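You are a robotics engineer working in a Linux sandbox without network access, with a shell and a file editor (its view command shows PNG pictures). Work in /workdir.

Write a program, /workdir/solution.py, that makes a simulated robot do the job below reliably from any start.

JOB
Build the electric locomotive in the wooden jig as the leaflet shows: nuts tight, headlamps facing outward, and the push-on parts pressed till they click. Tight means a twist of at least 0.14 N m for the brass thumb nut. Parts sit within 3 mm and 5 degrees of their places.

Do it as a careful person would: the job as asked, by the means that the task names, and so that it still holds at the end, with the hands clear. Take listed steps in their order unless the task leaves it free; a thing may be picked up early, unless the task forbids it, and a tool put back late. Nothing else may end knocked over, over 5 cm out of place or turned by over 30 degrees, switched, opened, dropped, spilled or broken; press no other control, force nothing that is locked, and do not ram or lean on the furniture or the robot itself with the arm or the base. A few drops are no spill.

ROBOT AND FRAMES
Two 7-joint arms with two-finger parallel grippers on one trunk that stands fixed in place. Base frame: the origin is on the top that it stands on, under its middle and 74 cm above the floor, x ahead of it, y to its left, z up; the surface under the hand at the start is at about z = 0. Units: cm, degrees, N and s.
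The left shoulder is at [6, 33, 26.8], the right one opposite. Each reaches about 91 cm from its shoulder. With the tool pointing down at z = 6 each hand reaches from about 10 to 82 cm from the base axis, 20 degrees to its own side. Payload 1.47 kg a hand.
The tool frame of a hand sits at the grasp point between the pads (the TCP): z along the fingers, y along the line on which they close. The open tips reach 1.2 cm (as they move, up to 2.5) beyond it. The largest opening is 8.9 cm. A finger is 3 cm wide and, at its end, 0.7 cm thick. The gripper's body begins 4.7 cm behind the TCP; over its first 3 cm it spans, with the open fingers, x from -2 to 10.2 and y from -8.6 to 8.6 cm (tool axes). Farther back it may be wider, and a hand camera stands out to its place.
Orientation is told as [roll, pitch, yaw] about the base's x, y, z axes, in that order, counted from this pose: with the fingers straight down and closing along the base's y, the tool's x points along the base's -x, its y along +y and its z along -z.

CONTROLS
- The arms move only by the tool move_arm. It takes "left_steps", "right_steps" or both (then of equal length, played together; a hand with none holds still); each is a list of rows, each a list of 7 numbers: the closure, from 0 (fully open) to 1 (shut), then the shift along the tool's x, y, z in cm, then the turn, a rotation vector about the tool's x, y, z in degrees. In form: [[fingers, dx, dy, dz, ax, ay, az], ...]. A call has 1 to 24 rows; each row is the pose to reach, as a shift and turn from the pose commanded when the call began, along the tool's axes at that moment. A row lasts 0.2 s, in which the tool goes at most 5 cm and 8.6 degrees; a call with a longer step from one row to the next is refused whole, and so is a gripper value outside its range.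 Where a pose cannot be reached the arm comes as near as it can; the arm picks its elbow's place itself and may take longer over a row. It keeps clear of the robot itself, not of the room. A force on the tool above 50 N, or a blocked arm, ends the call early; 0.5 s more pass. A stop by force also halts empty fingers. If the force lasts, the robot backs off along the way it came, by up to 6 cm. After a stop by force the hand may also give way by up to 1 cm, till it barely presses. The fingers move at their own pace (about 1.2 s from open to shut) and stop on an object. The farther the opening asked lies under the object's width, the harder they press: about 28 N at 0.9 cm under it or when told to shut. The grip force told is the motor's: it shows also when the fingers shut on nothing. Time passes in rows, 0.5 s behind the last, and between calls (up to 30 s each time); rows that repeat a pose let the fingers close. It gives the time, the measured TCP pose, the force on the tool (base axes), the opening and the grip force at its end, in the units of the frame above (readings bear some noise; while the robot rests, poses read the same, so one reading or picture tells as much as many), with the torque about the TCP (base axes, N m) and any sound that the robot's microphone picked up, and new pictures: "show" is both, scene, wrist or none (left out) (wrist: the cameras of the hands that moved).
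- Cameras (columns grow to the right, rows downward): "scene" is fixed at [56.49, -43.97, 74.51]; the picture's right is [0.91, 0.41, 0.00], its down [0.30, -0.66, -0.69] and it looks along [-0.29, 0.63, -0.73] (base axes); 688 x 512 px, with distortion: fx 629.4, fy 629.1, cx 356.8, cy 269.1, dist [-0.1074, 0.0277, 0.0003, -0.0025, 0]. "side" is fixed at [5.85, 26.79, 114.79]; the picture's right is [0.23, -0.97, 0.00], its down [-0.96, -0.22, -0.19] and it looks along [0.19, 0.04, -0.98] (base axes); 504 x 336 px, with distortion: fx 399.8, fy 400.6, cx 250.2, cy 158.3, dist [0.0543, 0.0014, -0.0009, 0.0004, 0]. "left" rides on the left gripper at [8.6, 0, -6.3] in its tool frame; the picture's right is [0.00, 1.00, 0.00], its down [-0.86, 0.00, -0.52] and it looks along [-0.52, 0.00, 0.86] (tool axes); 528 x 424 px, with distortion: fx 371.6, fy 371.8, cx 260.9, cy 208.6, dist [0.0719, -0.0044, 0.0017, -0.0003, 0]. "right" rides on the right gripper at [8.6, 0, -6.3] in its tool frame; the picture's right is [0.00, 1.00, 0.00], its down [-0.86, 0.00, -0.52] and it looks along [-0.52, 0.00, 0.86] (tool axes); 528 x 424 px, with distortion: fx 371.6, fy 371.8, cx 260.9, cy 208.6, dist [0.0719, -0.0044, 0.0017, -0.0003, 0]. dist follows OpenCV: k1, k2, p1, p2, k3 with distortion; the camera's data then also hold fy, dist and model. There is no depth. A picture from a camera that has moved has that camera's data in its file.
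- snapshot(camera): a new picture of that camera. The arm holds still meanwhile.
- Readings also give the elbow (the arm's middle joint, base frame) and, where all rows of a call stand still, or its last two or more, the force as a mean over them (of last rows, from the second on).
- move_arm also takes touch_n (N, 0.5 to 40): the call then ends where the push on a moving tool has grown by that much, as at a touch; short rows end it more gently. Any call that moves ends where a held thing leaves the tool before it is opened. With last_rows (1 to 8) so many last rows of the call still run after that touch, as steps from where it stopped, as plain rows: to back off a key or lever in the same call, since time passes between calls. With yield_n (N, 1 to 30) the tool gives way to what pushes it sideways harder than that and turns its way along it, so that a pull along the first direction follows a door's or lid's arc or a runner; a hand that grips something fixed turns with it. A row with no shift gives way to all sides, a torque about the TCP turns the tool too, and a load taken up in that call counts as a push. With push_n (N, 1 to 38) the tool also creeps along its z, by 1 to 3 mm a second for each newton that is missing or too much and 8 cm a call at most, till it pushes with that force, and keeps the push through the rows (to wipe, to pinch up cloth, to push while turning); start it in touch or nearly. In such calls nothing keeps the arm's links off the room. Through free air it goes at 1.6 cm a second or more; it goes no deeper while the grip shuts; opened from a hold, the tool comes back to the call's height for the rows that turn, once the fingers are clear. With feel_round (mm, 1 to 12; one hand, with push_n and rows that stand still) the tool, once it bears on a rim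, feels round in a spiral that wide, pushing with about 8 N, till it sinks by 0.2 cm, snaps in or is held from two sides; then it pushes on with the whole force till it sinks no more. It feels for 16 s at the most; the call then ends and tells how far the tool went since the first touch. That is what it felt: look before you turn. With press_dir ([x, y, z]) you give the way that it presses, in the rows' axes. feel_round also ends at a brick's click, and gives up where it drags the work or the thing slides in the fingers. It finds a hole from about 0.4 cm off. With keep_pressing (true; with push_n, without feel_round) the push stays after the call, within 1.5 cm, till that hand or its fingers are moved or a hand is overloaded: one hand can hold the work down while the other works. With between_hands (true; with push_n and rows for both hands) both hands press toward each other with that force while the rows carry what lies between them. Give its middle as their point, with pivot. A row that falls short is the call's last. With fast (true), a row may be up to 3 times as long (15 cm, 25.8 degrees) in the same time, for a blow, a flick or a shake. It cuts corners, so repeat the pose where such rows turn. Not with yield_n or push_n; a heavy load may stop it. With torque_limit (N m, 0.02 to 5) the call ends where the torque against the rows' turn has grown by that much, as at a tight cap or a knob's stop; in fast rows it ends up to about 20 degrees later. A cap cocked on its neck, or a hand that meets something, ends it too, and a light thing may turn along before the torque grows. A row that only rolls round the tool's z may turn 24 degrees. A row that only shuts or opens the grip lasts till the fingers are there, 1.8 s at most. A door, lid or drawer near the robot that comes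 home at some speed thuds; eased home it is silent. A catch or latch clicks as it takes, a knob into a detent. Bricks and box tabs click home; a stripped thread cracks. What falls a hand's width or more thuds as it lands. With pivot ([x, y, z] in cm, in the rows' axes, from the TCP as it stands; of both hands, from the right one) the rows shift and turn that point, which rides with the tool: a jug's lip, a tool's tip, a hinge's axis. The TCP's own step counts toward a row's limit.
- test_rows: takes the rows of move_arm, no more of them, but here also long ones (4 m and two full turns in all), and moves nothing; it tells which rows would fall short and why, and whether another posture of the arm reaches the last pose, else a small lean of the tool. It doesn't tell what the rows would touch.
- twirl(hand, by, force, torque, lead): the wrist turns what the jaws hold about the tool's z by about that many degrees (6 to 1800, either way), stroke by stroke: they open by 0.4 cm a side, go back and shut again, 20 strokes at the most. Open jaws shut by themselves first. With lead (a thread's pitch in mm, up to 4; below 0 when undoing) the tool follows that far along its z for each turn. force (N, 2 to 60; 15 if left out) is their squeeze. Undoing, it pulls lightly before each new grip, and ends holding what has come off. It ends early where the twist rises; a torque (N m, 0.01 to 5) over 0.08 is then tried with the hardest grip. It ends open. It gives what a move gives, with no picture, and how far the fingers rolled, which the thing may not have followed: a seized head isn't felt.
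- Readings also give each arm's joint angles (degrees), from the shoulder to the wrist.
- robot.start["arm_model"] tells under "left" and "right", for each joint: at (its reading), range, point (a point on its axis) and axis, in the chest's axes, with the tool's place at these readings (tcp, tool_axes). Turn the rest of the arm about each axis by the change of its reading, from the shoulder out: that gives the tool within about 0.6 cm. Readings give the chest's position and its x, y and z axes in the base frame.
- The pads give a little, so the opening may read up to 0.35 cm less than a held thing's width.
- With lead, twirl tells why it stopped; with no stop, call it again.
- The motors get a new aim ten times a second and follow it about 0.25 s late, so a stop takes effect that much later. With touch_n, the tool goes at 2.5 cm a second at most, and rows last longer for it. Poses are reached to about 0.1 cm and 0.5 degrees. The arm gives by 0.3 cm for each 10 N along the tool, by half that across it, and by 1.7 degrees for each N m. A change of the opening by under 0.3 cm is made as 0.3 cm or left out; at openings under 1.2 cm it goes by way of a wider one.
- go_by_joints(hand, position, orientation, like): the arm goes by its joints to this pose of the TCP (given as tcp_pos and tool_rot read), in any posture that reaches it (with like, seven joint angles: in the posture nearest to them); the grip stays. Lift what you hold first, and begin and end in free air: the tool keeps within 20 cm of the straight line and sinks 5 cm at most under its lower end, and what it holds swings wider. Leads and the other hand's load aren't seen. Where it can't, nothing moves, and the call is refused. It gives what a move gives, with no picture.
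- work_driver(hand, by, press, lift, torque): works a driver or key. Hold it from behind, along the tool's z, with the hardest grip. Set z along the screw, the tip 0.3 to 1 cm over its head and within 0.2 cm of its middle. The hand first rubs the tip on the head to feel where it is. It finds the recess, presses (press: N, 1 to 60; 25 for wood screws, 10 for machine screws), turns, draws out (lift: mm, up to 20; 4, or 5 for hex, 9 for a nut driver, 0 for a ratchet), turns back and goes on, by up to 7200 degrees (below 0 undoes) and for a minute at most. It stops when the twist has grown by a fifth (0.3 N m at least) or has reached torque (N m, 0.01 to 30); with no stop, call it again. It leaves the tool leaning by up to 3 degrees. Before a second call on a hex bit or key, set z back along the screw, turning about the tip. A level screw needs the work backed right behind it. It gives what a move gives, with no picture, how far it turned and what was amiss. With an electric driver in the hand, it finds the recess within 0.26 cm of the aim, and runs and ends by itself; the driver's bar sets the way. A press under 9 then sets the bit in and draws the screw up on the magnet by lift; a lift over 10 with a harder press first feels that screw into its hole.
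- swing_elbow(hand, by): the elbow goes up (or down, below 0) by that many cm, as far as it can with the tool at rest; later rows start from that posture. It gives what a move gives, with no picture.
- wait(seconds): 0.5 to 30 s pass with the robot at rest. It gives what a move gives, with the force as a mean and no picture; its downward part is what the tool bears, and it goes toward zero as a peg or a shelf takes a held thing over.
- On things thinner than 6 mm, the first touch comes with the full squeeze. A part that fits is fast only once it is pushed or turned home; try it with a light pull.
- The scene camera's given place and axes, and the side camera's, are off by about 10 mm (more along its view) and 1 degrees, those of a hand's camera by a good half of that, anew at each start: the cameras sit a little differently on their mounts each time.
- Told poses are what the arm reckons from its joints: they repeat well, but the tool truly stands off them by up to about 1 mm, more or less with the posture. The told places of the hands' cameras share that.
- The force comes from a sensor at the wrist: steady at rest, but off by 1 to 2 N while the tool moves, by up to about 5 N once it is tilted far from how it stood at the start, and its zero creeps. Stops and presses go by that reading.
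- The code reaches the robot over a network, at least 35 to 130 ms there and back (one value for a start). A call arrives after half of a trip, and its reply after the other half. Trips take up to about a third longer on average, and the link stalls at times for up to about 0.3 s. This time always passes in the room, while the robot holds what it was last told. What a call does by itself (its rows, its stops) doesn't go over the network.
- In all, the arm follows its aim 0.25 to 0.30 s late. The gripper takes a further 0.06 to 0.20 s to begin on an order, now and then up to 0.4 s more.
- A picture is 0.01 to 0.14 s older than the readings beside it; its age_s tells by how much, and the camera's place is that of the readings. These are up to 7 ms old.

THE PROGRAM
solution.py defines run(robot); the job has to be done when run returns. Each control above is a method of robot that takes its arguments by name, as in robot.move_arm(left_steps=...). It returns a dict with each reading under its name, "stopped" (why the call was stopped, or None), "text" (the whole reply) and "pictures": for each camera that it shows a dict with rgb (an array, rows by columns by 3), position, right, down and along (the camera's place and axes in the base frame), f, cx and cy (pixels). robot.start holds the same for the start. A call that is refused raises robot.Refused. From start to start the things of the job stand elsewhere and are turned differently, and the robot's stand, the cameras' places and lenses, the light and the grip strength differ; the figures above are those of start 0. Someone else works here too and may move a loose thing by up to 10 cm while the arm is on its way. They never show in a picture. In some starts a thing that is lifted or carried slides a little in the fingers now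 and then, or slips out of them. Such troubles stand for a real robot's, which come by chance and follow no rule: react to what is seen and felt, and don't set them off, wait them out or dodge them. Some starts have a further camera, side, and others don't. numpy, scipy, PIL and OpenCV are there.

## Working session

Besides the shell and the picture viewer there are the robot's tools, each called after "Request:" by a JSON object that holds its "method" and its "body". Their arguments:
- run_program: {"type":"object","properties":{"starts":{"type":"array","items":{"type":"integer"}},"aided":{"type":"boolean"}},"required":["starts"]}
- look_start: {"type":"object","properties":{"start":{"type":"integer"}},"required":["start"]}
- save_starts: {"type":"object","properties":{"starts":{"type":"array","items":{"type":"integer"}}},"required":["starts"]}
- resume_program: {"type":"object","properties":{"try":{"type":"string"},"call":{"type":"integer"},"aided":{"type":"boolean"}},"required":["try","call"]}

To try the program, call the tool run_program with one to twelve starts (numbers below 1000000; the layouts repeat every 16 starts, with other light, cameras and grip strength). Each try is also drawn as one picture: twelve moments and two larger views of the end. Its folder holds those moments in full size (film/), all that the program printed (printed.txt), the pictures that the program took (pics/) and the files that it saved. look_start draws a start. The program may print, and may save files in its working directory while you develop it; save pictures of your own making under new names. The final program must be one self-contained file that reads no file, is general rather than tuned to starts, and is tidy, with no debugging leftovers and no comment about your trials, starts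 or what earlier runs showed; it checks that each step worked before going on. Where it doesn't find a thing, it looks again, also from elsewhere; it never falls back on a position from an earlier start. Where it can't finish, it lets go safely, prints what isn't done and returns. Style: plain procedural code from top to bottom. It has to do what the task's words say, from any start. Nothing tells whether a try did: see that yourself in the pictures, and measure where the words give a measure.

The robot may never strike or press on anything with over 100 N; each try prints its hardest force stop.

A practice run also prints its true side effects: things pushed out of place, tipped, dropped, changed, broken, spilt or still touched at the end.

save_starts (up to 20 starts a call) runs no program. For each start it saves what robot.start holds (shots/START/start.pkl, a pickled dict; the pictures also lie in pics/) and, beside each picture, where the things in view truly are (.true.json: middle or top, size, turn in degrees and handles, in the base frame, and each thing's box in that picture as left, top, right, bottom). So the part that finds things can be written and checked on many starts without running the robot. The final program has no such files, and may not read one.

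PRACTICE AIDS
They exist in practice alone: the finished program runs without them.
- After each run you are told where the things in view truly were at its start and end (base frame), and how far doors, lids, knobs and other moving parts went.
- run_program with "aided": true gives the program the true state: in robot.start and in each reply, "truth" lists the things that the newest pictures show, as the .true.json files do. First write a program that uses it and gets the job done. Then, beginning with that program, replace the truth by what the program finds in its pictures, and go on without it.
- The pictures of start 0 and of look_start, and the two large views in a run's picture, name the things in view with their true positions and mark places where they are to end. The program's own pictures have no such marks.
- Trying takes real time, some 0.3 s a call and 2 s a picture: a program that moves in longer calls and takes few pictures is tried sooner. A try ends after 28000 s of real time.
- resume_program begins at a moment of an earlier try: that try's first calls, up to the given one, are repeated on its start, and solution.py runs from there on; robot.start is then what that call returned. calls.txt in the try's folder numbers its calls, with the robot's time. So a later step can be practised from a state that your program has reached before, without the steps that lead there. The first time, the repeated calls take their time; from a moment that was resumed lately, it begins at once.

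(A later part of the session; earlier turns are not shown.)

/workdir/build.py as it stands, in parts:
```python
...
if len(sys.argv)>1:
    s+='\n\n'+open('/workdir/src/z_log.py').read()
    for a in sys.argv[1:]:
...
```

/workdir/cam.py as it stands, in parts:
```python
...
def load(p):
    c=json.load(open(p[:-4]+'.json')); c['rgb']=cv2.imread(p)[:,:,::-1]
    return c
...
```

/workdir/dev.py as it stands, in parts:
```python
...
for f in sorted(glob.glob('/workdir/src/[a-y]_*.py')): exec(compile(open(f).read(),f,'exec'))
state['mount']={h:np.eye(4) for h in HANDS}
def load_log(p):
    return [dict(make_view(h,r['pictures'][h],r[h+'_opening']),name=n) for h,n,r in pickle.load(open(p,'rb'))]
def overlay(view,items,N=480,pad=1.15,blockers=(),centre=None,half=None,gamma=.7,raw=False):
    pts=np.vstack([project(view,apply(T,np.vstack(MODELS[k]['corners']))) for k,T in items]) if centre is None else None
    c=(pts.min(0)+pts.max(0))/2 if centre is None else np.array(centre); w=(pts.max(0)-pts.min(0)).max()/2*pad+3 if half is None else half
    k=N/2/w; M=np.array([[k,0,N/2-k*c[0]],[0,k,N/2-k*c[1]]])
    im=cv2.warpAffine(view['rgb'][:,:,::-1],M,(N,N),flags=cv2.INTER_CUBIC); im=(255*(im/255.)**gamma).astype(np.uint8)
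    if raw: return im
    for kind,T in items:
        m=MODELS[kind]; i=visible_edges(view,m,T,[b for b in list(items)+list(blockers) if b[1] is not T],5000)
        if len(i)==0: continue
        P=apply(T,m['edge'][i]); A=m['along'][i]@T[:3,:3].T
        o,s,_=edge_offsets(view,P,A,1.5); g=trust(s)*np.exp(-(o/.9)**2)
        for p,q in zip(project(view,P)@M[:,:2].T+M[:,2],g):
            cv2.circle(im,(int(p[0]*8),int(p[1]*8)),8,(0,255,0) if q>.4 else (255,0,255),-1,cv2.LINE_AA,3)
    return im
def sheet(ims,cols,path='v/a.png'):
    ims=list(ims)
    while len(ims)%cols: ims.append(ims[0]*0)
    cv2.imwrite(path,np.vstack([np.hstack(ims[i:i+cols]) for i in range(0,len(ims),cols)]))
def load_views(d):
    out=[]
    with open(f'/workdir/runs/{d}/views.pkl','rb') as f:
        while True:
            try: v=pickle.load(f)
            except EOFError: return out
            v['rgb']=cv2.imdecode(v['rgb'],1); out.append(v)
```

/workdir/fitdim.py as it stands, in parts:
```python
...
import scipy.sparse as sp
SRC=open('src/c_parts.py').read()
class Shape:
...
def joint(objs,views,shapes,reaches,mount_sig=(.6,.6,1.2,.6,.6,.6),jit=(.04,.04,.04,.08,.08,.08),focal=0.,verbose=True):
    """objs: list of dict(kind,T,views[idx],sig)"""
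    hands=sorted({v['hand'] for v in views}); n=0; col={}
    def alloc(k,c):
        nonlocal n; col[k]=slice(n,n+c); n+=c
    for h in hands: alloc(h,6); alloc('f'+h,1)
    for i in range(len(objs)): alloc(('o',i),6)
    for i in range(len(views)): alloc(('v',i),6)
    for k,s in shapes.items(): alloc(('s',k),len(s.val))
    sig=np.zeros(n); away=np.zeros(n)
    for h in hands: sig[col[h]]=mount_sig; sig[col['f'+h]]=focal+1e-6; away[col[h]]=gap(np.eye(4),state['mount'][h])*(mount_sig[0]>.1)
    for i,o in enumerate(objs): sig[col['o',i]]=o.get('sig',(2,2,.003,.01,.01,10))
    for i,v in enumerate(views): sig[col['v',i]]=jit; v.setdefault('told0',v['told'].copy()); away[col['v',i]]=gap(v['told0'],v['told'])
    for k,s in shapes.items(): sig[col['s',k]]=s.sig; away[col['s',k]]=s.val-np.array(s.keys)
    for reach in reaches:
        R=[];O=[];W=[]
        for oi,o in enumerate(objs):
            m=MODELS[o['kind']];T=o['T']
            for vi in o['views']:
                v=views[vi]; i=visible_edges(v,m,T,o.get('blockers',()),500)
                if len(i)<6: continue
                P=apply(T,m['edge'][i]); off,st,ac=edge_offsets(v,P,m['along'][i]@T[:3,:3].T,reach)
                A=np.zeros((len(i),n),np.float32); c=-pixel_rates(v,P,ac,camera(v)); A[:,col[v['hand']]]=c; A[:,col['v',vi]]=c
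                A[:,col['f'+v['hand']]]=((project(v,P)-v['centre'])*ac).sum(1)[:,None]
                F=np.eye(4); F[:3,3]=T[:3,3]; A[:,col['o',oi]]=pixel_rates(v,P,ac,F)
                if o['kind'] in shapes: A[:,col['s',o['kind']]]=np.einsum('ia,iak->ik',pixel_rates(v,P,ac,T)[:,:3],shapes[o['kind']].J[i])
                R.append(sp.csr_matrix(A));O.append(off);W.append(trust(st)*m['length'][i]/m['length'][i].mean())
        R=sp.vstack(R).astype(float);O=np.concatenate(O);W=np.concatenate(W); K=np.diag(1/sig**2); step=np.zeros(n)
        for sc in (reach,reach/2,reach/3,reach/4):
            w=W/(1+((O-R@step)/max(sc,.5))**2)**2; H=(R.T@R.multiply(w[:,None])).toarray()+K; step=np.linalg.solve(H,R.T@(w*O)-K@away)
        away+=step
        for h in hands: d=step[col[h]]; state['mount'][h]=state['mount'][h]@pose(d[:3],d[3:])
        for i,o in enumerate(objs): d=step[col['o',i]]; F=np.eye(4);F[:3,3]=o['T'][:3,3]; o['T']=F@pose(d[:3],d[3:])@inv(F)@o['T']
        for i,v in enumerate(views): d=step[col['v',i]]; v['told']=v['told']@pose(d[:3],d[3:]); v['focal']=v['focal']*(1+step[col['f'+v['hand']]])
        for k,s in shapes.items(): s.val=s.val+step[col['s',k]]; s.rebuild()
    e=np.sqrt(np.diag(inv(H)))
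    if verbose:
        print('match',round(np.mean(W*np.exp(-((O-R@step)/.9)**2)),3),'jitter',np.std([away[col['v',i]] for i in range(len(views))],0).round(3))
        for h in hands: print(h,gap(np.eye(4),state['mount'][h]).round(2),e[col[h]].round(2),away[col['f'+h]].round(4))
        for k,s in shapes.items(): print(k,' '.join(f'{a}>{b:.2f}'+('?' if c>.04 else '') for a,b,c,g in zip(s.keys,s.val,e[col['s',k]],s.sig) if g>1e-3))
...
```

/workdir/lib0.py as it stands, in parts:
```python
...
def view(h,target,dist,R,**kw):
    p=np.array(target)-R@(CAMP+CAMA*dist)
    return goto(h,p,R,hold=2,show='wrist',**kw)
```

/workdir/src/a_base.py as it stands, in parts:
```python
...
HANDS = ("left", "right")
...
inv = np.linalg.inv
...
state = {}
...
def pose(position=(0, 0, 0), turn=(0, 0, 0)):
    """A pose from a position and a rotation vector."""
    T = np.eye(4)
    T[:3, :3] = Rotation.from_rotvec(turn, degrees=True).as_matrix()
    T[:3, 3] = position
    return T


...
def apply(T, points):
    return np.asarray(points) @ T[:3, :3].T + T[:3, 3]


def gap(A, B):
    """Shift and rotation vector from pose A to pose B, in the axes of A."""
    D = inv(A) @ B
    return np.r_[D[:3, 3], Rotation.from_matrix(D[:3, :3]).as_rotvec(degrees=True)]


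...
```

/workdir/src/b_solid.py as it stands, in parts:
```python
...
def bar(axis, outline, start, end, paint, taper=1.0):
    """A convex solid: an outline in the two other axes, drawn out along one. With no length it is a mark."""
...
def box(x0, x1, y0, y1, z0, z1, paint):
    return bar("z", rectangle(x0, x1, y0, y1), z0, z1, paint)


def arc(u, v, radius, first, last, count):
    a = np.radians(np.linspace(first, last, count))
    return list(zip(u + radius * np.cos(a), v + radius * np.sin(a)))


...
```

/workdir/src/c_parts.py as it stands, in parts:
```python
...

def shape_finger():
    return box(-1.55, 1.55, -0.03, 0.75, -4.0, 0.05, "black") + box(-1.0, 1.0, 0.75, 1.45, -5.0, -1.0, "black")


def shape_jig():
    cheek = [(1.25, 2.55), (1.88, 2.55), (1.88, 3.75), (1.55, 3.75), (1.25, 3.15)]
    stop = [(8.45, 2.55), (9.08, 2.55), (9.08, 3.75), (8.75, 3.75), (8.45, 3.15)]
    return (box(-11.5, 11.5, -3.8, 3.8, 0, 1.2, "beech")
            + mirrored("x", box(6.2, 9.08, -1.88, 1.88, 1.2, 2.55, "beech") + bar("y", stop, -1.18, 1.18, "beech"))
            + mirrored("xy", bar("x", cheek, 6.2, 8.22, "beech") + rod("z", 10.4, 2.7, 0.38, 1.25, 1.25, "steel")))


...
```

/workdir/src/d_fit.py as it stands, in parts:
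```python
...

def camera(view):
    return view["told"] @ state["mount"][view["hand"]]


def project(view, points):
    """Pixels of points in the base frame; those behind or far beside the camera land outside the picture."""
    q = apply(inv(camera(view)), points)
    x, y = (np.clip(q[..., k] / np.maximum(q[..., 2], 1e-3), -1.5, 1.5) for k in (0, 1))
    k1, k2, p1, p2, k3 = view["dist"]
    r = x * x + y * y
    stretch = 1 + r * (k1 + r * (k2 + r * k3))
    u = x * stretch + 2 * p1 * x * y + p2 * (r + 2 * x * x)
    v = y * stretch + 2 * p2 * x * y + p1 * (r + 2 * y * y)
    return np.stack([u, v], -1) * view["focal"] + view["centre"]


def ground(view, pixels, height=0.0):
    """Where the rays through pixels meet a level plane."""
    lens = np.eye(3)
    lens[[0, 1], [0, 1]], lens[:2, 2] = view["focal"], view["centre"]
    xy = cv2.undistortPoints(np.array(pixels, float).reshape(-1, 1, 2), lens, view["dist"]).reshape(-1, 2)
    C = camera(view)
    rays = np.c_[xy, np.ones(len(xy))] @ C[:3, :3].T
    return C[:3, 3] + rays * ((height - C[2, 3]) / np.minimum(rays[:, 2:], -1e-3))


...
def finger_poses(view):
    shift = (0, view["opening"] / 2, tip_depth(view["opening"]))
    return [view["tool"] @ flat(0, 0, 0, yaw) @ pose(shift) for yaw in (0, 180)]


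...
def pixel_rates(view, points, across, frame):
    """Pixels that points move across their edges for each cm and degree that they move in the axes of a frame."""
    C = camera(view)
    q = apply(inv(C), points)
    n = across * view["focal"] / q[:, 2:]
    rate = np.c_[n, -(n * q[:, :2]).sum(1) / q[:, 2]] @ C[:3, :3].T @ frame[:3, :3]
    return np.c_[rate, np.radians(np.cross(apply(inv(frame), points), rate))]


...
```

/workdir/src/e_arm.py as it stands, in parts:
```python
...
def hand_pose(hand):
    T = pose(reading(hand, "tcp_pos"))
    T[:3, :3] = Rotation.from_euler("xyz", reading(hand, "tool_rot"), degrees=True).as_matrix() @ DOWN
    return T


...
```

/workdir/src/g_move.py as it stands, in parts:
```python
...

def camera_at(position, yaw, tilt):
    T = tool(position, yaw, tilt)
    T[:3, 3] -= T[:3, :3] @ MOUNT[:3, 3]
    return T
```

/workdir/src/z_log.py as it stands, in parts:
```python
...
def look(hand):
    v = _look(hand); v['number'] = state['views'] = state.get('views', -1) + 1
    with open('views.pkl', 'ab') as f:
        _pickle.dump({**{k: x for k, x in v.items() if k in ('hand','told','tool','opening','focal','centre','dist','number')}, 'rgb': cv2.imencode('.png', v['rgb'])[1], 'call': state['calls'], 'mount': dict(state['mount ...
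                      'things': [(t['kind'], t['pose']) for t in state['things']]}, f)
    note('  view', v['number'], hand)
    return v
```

```bash
cd /workdir && grep -h -E "walls|clear way|stopped" runs/010_start*/log.txt | cut -c1-110 | awk '{$1="";$2="";$3="";print}' | sed 's/np.float64//g; s/the left arm has no clear way/X/' | tr '\n' ';'; cat > t2.py <<'EOF'
from dev import *
state['mount'],objs=pickle.load(open('fit5c.pkl','rb'))
V=load_views('010_start5'); D=np.array([gap(v['tcp'],v['tool']) for s in range(8) for v in load_views(f'010_start{s}')]); print('\n',D.mean(0).round(4),D.std(0).round(4))
ims=[]
for v in (V[3],V[-1]):
    im=(255*(v['rgb'][:,:,::-1]/255.)**.45).astype(np.uint8); 
    for k,F in enumerate(finger_poses(v)[::-1]):
        x0=0 if k==0 else 528-150; c=cv2.resize(im[250:,x0:x0+150],None,fx=3.2,fy=3.2,interpolation=cv2.INTER_CUBIC)
        for x in (-1.5,-1,-.5,0,.5,1,1.5):
            for z in (0,-.5,-1,-1.5,-2,-2.5,-3,-3.5,-4):
                p=(project(v,apply(F,(x,0,z)))-[x0,250]+.5)*3.2; cv2.circle(c,tuple(p.astype(int)),2,(0,0,255) if z%1==0 else (0,255,0),-1)
        ims.append(c)
sheet(ims,4)
EOF
python t2.py
```

```text
   walls ((68.625), (86.125));   left 20 86 X;   walls ((74.125), (97.125));   walls ((64.125), (61.625));   left 22 66 X;   left 50 76 X;   left 20 86 X;   walls ((64.125), (61.625));   walls ((71.125), (86.125));   left 20 86 X;   walls ((73.625), (96.125));   walls ((73.125), (62.125));   left 22 66 X;   left 50 76 X;   left 20 86 X;   walls ((73.125), (62.125));   walls ((73.125), (57.125));   left 46 56 X;   left 22 66 X;   left 50 76 X;   left 20 86 X;   walls ((73.125), (57.125));   walls ((69.125), (70.625));   left 50 76 X;   left 20 86 X;   walls ((69.625), (72.125));   walls ((73.125), (67.125));   left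 22 66 X;   left 50 76 X;   left 20 86 X;   walls ((73.125), (67.125));   walls ((73.125), (56.625));   left 46 56 X;   left 22 66 X;   left 50 76 X;   left 20 86 X;   walls ((73.125), (56.625));
 [-0.0282  0.0103  0.0089  0.0105 -0.0859  0.0134] [0.0709 0.0525 0.0466 0.0506 0.0665 0.0744]
```

View /workdir/v/a.png

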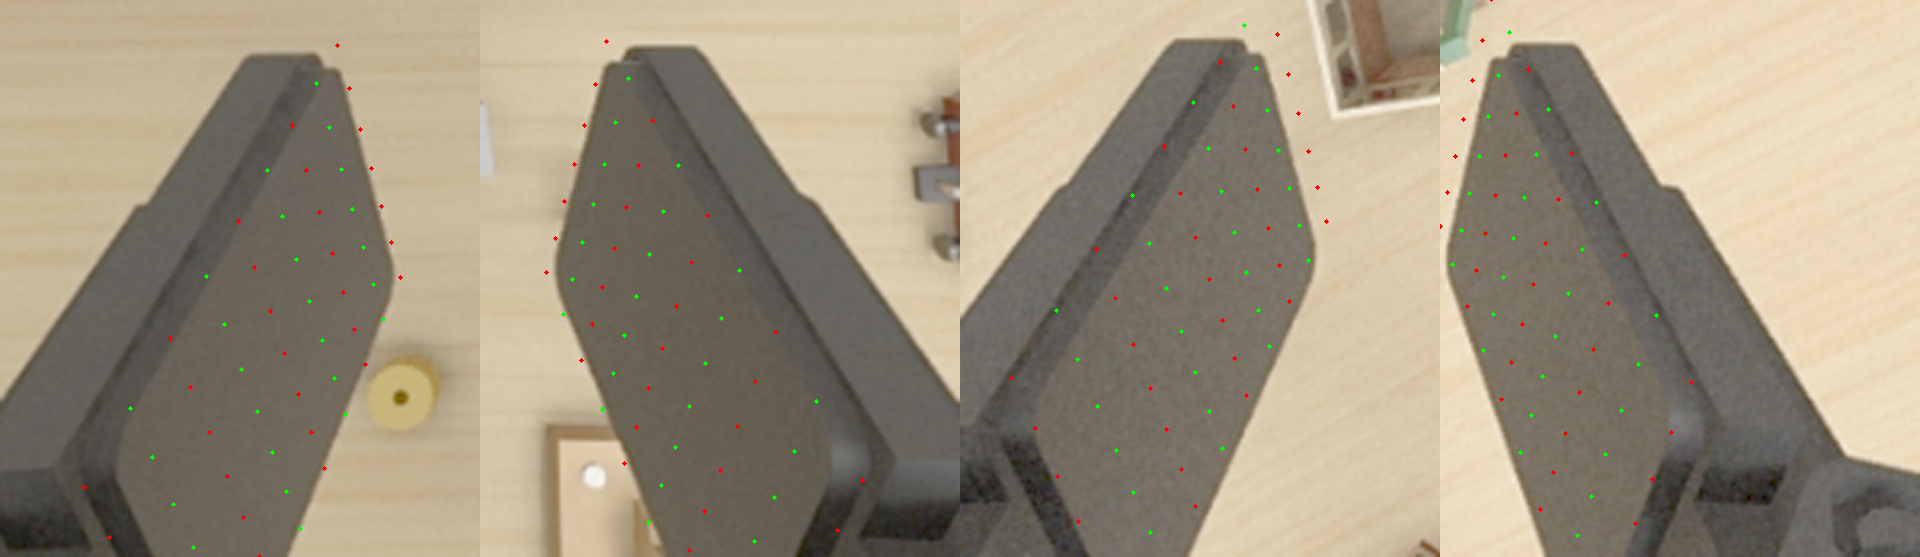

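```bash
cd /workdir && cat > t2.py <<'EOF'
from fitdim import *
for s in (1,5):
  for v in load_views(f'010_start{s}')[:10]: print(v['hand'][0],v['tcp'][:3,3].round(2),(v['tool'][:3,3]-v['tcp'][:3,3]).round(2),gap(v['tcp'],v['tool']).round(2),camera(v)[:3,3].round(2))
V=load_log('runs/004_start5/log.pkl')
state['mount'],objs=pickle.load(open('fit5c.pkl','rb'))
for o in objs: o['sig']=(2,2,.003,.01,.01,10) if o['kind']!='lamp' else o['sig']
joint(objs,V,{},(3,2,2,1.5,1.5),jit=(.07,.07,.07,.1,.1,.1),focal=.02)
EOF
python t2.py; grep -A1 "go_by" runs/010_start5/log.txt | head -8 | cut -c1-200
```

```text
l [24.96 33.05 35.05] [-0.02  0.04 -0.01] [-0.02 -0.04  0.01  0.09 -0.13  0.08] [33.02 33.06 41.97]
l [28.1   8.93 34.58] [-0.01  0.09  0.  ] [-0.07 -0.06 -0.01  0.02 -0.16  0.1 ] [33.98  4.09 41.95]
l [46.24  6.22 32.29] [-0.02  0.08 -0.02] [-0.06 -0.06 -0.01 -0.   -0.11  0.03] [49.96  4.1  41.99]
l [47.68 33.98 32.27] [-0.07  0.07 -0.  ] [-0.06 -0.07 -0.03  0.03 -0.06  0.05] [51.98 34.07 41.98]
l [35.54 43.   34.36] [ 0.02  0.08 -0.  ] [-0.08  0.01 -0.01 -0.03 -0.16  0.01] [33.04 36.11 42.  ]
l [41.78 53.06 32.64] [-0.03  0.08  0.01] [ 0.03 -0.09 -0.    0.07 -0.03  0.07] [46.03 56.11 41.94]
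r [ 24.97 -32.99  35.04] [-0.12 -0.02 -0.06] [-0.13  0.02  0.05  0.11 -0.09  0.07] [ 32.9  -33.03  41.94]
r [ 23.33 -11.85  34.62] [-0.11 -0.06 -0.02] [-0.12 -0.    0.    0.05 -0.07  0.03] [29.89 -8.1  41.98]
r [46.23 -6.19 32.3 ] [-0.12 -0.04 -0.02] [-0.12 -0.02 -0.05  0.01 -0.05  0.11] [49.87 -4.05 42.  ]
r [ 47.66 -34.02  32.29] [-0.13 -0.   -0.01] [-0.12  0.   -0.05  0.01 -0.07  0.08] [ 51.85 -33.99  42.01]
l [24.97 33.   35.03] [-0.05  0.02  0.02] [-0.05 -0.02 -0.02 -0.06 -0.14  0.  ] [32.99 33.04 41.99]
l [28.14  8.92 34.66] [-0.01  0.02  0.01] [-0.02 -0.   -0.02 -0.03 -0.07 -0.03] [34.03  4.01 42.04]
l [46.25  6.19 32.29] [-0.06  0.04  0.01] [-0.06 -0.01 -0.04 -0.06 -0.09 -0.08] [50.    4.05 42.  ]
l [47.66 34.01 32.25] [-0.06  0.03  0.02] [-0.04 -0.03 -0.04 -0.05 -0.15 -0.02] [51.97 34.09 41.98]
l [35.5  42.96 34.31] [-0.    0.03  0.01] [-0.02  0.01 -0.02  0.03 -0.01 -0.04] [32.97 36.   41.95]
l [41.76 53.03 32.66] [-0.04  0.05  0.  ] [-0.01 -0.06 -0.    0.01 -0.11  0.01] [45.97 56.08 41.95]
l [19.14 59.94 33.74] [-0.03 -0.01  0.02] [-0.01 -0.02 -0.02 -0.01 -0.2  -0.04] [21.97 66.05 41.99]
r [ 24.99 -33.01  35.02] [ 0.18 -0.04 -0.16] [ 0.17  0.04  0.18 -0.07 -0.1  -0.05] [ 33.23 -33.03  41.82]
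r [ 23.35 -11.87  34.6 ] [ 0.16  0.1  -0.14] [ 0.17 -0.01  0.16  0.01 -0.14 -0.02] [30.18 -7.92 41.82]
r [46.24 -6.18 32.27] [ 0.18  0.08 -0.03] [ 0.15  0.02  0.12  0.04 -0.17 -0.06] [50.2  -3.91 41.95]
match 0.706 jitter [0.012 0.026 0.048 0.022 0.018 0.011]
left [-0.01  0.72 -0.58 -0.02  0.01  0.26] [0.03 0.02 0.05 0.06 0.11 0.21] [-0.0075]
right [ 0.41  1.09 -1.33  0.12  0.25 -0.5 ] [0.03 0.03 0.06 0.05 0.1  0.19] [0.0096]
[1 t=4 cpu=2]   > go_by_joints l  {} tcp [39.01, 33.05, 32.99] [0.1, 0.1, -180.0] F [0.1, 0.0, 0.0] M [0.01, 0.02, 0.0] w 8.9 0.1 q [0, -29, 0, 128, 0, 82, 0] []
[2 t=7 cpu=2]   > go_by_joints r  {} tcp [39.04, -33.05, 33.03] [-0.1, -0.1, 179.9] F [0.0, 0.0, -0.1] M [0.01, 0.0, 0.01] w 8.9 0.1 q [0, -29, 0, 127, 0, 82, 0] []
[3 t=9 cpu=2]   > go_by_joints l  {} tcp [24.92, 33.01, 35.05] [0.1, 5.1, 180.0] F [0.8, 0.2, -0.3] M [-0.04, 0.12, -0.02] w 8.9 0.1 q [0, -62, 0, 142, 0, 95, 0] []
[5 t=10 cpu=2]   view 0 left
[6 t=12 cpu=2]   > go_by_joints l  {} tcp [28.17, 8.9, 34.57] [-0.1, 7.9, 140.0] F [0.4, 0.2, -0.2] M [-0.05, 0.07, -0.01] w 8.9 0.0 q [46, -36, 1, 132, 0, 77, 8] []
[8 t=13 cpu=2]   view 1 left
[9 t=15 cpu=3]   > go_by_joints l  {} tcp [46.27, 6.2, 32.25] [0.0, 29.6, 149.9] F [1.9, 0.0, 0.2] M [0.01, 0.26, -0.07] w 8.9 0.1 q [34, -20, 0, 133, -3, 38, 6] []
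[11 t=16 cpu=3]   view 2 left
```

```bash
cd /workdir && python - <<'EOF'
s=open('src/d_fit.py').read()
a=s.index('MOUNT ='); b=s.index('def camera(')
s=s[:a]+'''def told_pose(picture):
    T = pose(picture["position"])
    T[:3, :3] = Rotation.from_matrix(np.array([picture[k] for k in ("right", "down", "along")]).T).as_matrix()
    return T


def make_view(hand, picture, opening):
    return dict(hand=hand, rgb=np.ascontiguousarray(picture["rgb"], np.uint8), opening=opening,
                tool=told_pose(picture) @ inv(state["told mount"][hand]),
                focal=np.array([picture["f"], picture.get("fy", picture["f"])]),
                centre=np.array([picture["cx"], picture["cy"]]), dist=np.array(picture.get("dist", np.zeros(5)), float))


def focal(view):
    return view["focal"] * state["zoom"][view["hand"]]


'''+s[b:]
s=s.replace('view["told"] @ state["mount"]','view["tool"] @ state["mount"]').replace('-1) * view["focal"] +','-1) * focal(view) +').replace('= view["focal"], view["centre"]','= focal(view), view["centre"]').replace('across * view["focal"]','across * focal(view)')
open('src/d_fit.py','w').write(s)
s=open('src/g_move.py').read()
s=s.replace('''def camera_at(position, yaw, tilt):''','''def camera_at(hand, position, yaw, tilt):''').replace('MOUNT[:3, 3]','state["mount"][hand][:3, 3]')
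open('src/g_move.py','w').write(s)
s=open('src/c_parts.py').read()
a=s.index('def shape_finger'); b=s.index('def shape_jig')
s=s[:a]+'''def shape_finger():
    pad = arc(1.0, -0.5, 0.4, 0, 90, 4) + arc(-1.0, -0.5, 0.4, 90, 180, 4) + [(-1.4, -3.6), (1.4, -3.6)]
    plate = arc(1.1, -0.41, 0.42, 0, 90, 4) + arc(-1.1, -0.41, 0.42, 90, 180, 4) + [(-1.52, -4.0), (1.52, -4.0)]
    return (bar("y", pad, 0, 0.2, "black") + bar("y", plate, 0.2, 0.7, "black")
            + box(-0.9, 0.9, 0.7, 1.38, -5.0, -1.05, "black"))


'''+s[b:]
open('src/c_parts.py','w').write(s)
s=open('src/z_log.py').read()
s=s.replace("'hand','told','tool'","'hand','tool'").replace("'mount': dict(state['mount']),","'mount': dict(state['mount']), 'zoom': dict(state['zoom']), 'told mount': state['told mount'], 'wood': dict(state['wood']),")
open('src/z_log.py','w').write(s)
s=open('dev.py').read()
a=s.index("state['mount']="); b=s.index('def overlay')
s=s[:a]+'''np.set_printoptions(suppress=True,linewidth=200,precision=2)
def read_pose(r,h):
    state['reading']=r; return hand_pose(h)
def setup(s):
    r=pickle.load(open(f'/workdir/shots/{s}/start.pkl','rb'))
    state['told mount']={h:inv(read_pose(r,h))@told_pose(r['pictures'][h]) for h in HANDS}
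    state.update(mount=dict(state['told mount']),zoom={h:1. for h in HANDS},arms=r['arm_model'],chest=np.array(r['chest position']),things=[],held=dict.fromkeys(HANDS)); return r
def load_log(p):
    return [dict(make_view(h,r['pictures'][h],r[h+'_opening']),name=n) for h,n,r in pickle.load(open(p,'rb'))]
'''+s[b:]
s=s.replace("out.append(v)","out.append(v)\n            if 'told' in v: v['tool']=v['told']@inv(state['told mount'][v['hand']])")
open('dev.py','w').write(s)
s=open('fitdim.py').read()
s=s.replace("gap(np.eye(4),state['mount'][h])","gap(state['told mount'][h],state['mount'][h])").replace("v.setdefault('told0',v['told'].copy()); away[col['v',i]]=gap(v['told0'],v['told'])","v.setdefault('tool0',v['tool'].copy()); away[col['v',i]]=gap(v['tool0'],v['tool'])")
s=s.replace("A[:,col['v',vi]]=c","A[:,col['v',vi]]=0 if 'side' in o else -pixel_rates(v,P,ac,v['tool'])")
s=s.replace("v['told']=v['told']@pose(d[:3],d[3:]); v['focal']=v['focal']*(1+step[col['f'+v['hand']]])","v['tool']=v['tool']@pose(d[:3],d[3:])")
s=s.replace("state['mount'][h]=state['mount'][h]@pose(d[:3],d[3:])","state['mount'][h]=state['mount'][h]@pose(d[:3],d[3:]); state['zoom'][h]+=step[col['f'+h]][0]")
s=s.replace("v=views[vi]; i=visible","v=views[vi]; T=finger_poses(v)[o['side']] if 'side' in o else T; i=visible")
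s=s.replace("away[col['f'+h]].round(4)","round(state['zoom'][h],4)")
open('fitdim.py','w').write(s)
EOF
cat > t2.py <<'EOF'
from fitdim import *
setup(5); V=load_log('runs/004_start5/log.pkl')
d,objs=pickle.load(open('fit5c.pkl','rb'))
OLD=np.array([[0, -0.8567, -0.5158, 8.62], [1, 0, 0, 0], [0, -0.5158, 0.8567, -6.25], [0, 0, 0, 1]])
state['mount']={h:state['told mount'][h]@d[h] for h in HANDS}
fo=[dict(kind='finger',T=np.eye(4),side=k,views=[3,10,20,34,50,54],sig=[1e-4]*6) for k in (0,1)]
sh={'finger':Shape('finger',(3.6,4.0,5.0))}; sh['finger'].sig=np.minimum(sh['finger'].sig,.05)
joint(fo,V,sh,(8,6,4,3,2),mount_sig=[1e-4]*6,jit=[1e-4]*6)
joint(objs+fo,V,sh,(4,3,2,2,1.5,1.5),jit=(.05,.05,.05,.07,.07,.07),focal=.015)
sheet([overlay(V[i],[('finger',F)],centre=(x,335),half=95,gamma=.5) for i in (3,34) for F,x in zip(finger_poses(V[i]),(450,70))],4)
EOF
python t2.py
```

```text
match 0.327 jitter [0. 0. 0. 0. 0. 0.]
left [ 0.01  0.68 -0.69 -0.15 -0.03  0.27] [0. 0. 0. 0. 0. 0.] 1.0
right [ 0.41  1.11 -1.17  0.16  0.26 -0.51] [0. 0. 0. 0. 0. 0.] 1.0
finger 0.2>0.23 0.4>0.47 0.41>0.28 0.42>0.46 0.5>0.47 0.7>0.79 0.9>0.86 1.0>1.05 1.05>1.05? 1.1>1.06 1.38>1.33 1.4>1.51 1.52>1.66
match 0.698 jitter [0.03 0.03 0.04 0.01 0.01 0.01]
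left [-0.04  0.7  -0.67 -0.09  0.01  0.49] [0.01 0.01 0.02 0.05 0.05 0.04] 0.9965
right [ 0.46  1.18 -1.28  0.27  0.22 -0.33] [0.01 0.01 0.02 0.04 0.05 0.03] 1.0081
finger 0.2>0.22 0.4>0.34 0.41>0.37 0.42>0.44 0.5>0.45 0.7>0.71 0.9>0.85 1.0>1.13 1.05>1.06 1.1>1.13 1.38>1.34 1.4>1.46 1.52>1.56
```

View /workdir/v/a.png

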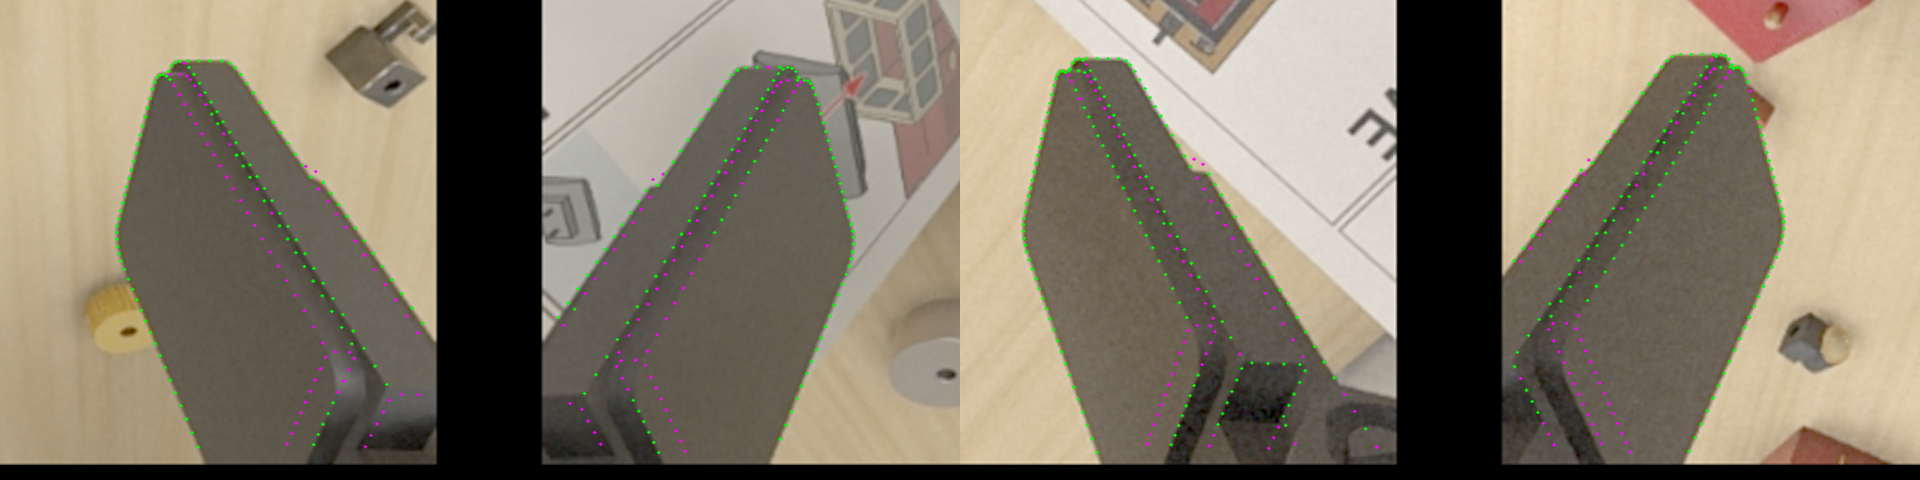

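```bash
cd /workdir && ls -la . src && wc -l src/*.py && cat build.py
```

```text
.:
total 132
drwxr-xr-x  8 agent agent  4096 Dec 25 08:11 .
drwxr-xr-x 22 root  root   4096 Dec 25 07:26 ..
-rw-r--r--  1 agent agent   330 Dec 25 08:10 build.py
-rw-r--r--  1 agent agent   952 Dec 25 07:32 cam.py
-rw-r--r--  1 agent agent  2366 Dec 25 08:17 dev.py
-rw-r--r--  1 agent agent  3403 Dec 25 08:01 fit5.pkl
-rw-r--r--  1 agent agent  3403 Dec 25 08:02 fit5b.pkl
-rw-r--r--  1 agent agent  3403 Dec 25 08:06 fit5c.pkl
-rw-r--r--  1 agent agent  4729 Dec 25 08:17 fitdim.py
-rw-r--r--  1 agent agent  1586 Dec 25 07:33 lib0.py
drwxr-xr-x  2 agent agent  4096 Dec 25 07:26 pics
-rw-r--r--  1 agent agent  1234 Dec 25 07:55 rect.py
drwxr-xr-x 21 agent agent  4096 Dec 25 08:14 runs
drwxr-xr-x 18 agent agent  4096 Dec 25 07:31 shots
-rw-r--r--  1 agent agent 43105 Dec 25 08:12 solution.py
drwxr-xr-x  2 agent agent  4096 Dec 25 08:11 src
drwxr-xr-x  3 agent agent  4096 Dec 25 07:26 start0
-rw-r--r--  1 agent agent   997 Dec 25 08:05 t.py
-rw-r--r--  1 agent agent   737 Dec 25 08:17 t2.py
drwxr-xr-x  2 agent agent  4096 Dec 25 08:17 v
-rw-r--r--  1 agent agent  1288 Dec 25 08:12 x_survey.py

src:
total 72
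drwxr-xr-x 2 agent agent 4096 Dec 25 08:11 .
drwxr-xr-x 8 agent agent 4096 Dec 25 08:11 ..
-rw-r--r-- 1 agent agent 1885 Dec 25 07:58 a_base.py
-rw-r--r-- 1 agent agent 7049 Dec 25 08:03 b_solid.py
-rw-r--r-- 1 agent agent 6805 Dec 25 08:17 c_parts.py
-rw-r--r-- 1 agent agent 7867 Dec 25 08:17 d_fit.py
-rw-r--r-- 1 agent agent 4744 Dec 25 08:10 e_arm.py
-rw-r--r-- 1 agent agent 4314 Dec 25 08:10 f_room.py
-rw-r--r-- 1 agent agent 4144 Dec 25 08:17 g_move.py
-rw-r--r-- 1 agent agent 3390 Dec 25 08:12 h_map.py
-rw-r--r-- 1 agent agent 3894 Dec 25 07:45 k0.py
-rw-r--r-- 1 agent agent 1982 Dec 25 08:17 z_log.py
   69 src/a_base.py
  134 src/b_solid.py
  121 src/c_parts.py
  170 src/d_fit.py
  114 src/e_arm.py
   90 src/f_room.py
   95 src/g_move.py
   72 src/h_map.py
   65 src/k0.py
   26 src/z_log.py
  956 total
import sys,glob
parts=sorted(glob.glob('/workdir/src/[a-y]_*.py'))
s=''.join(open(p).read() for p in parts)
if len(sys.argv)>1:
    s+='\n\n'+open('/workdir/src/z_log.py').read()
    for a in sys.argv[1:]:
        if a!='log': s+='\n\n'+open(a).read()
open('/workdir/solution.py','w').write(s); print(len(s.splitlines()),'lines')
```

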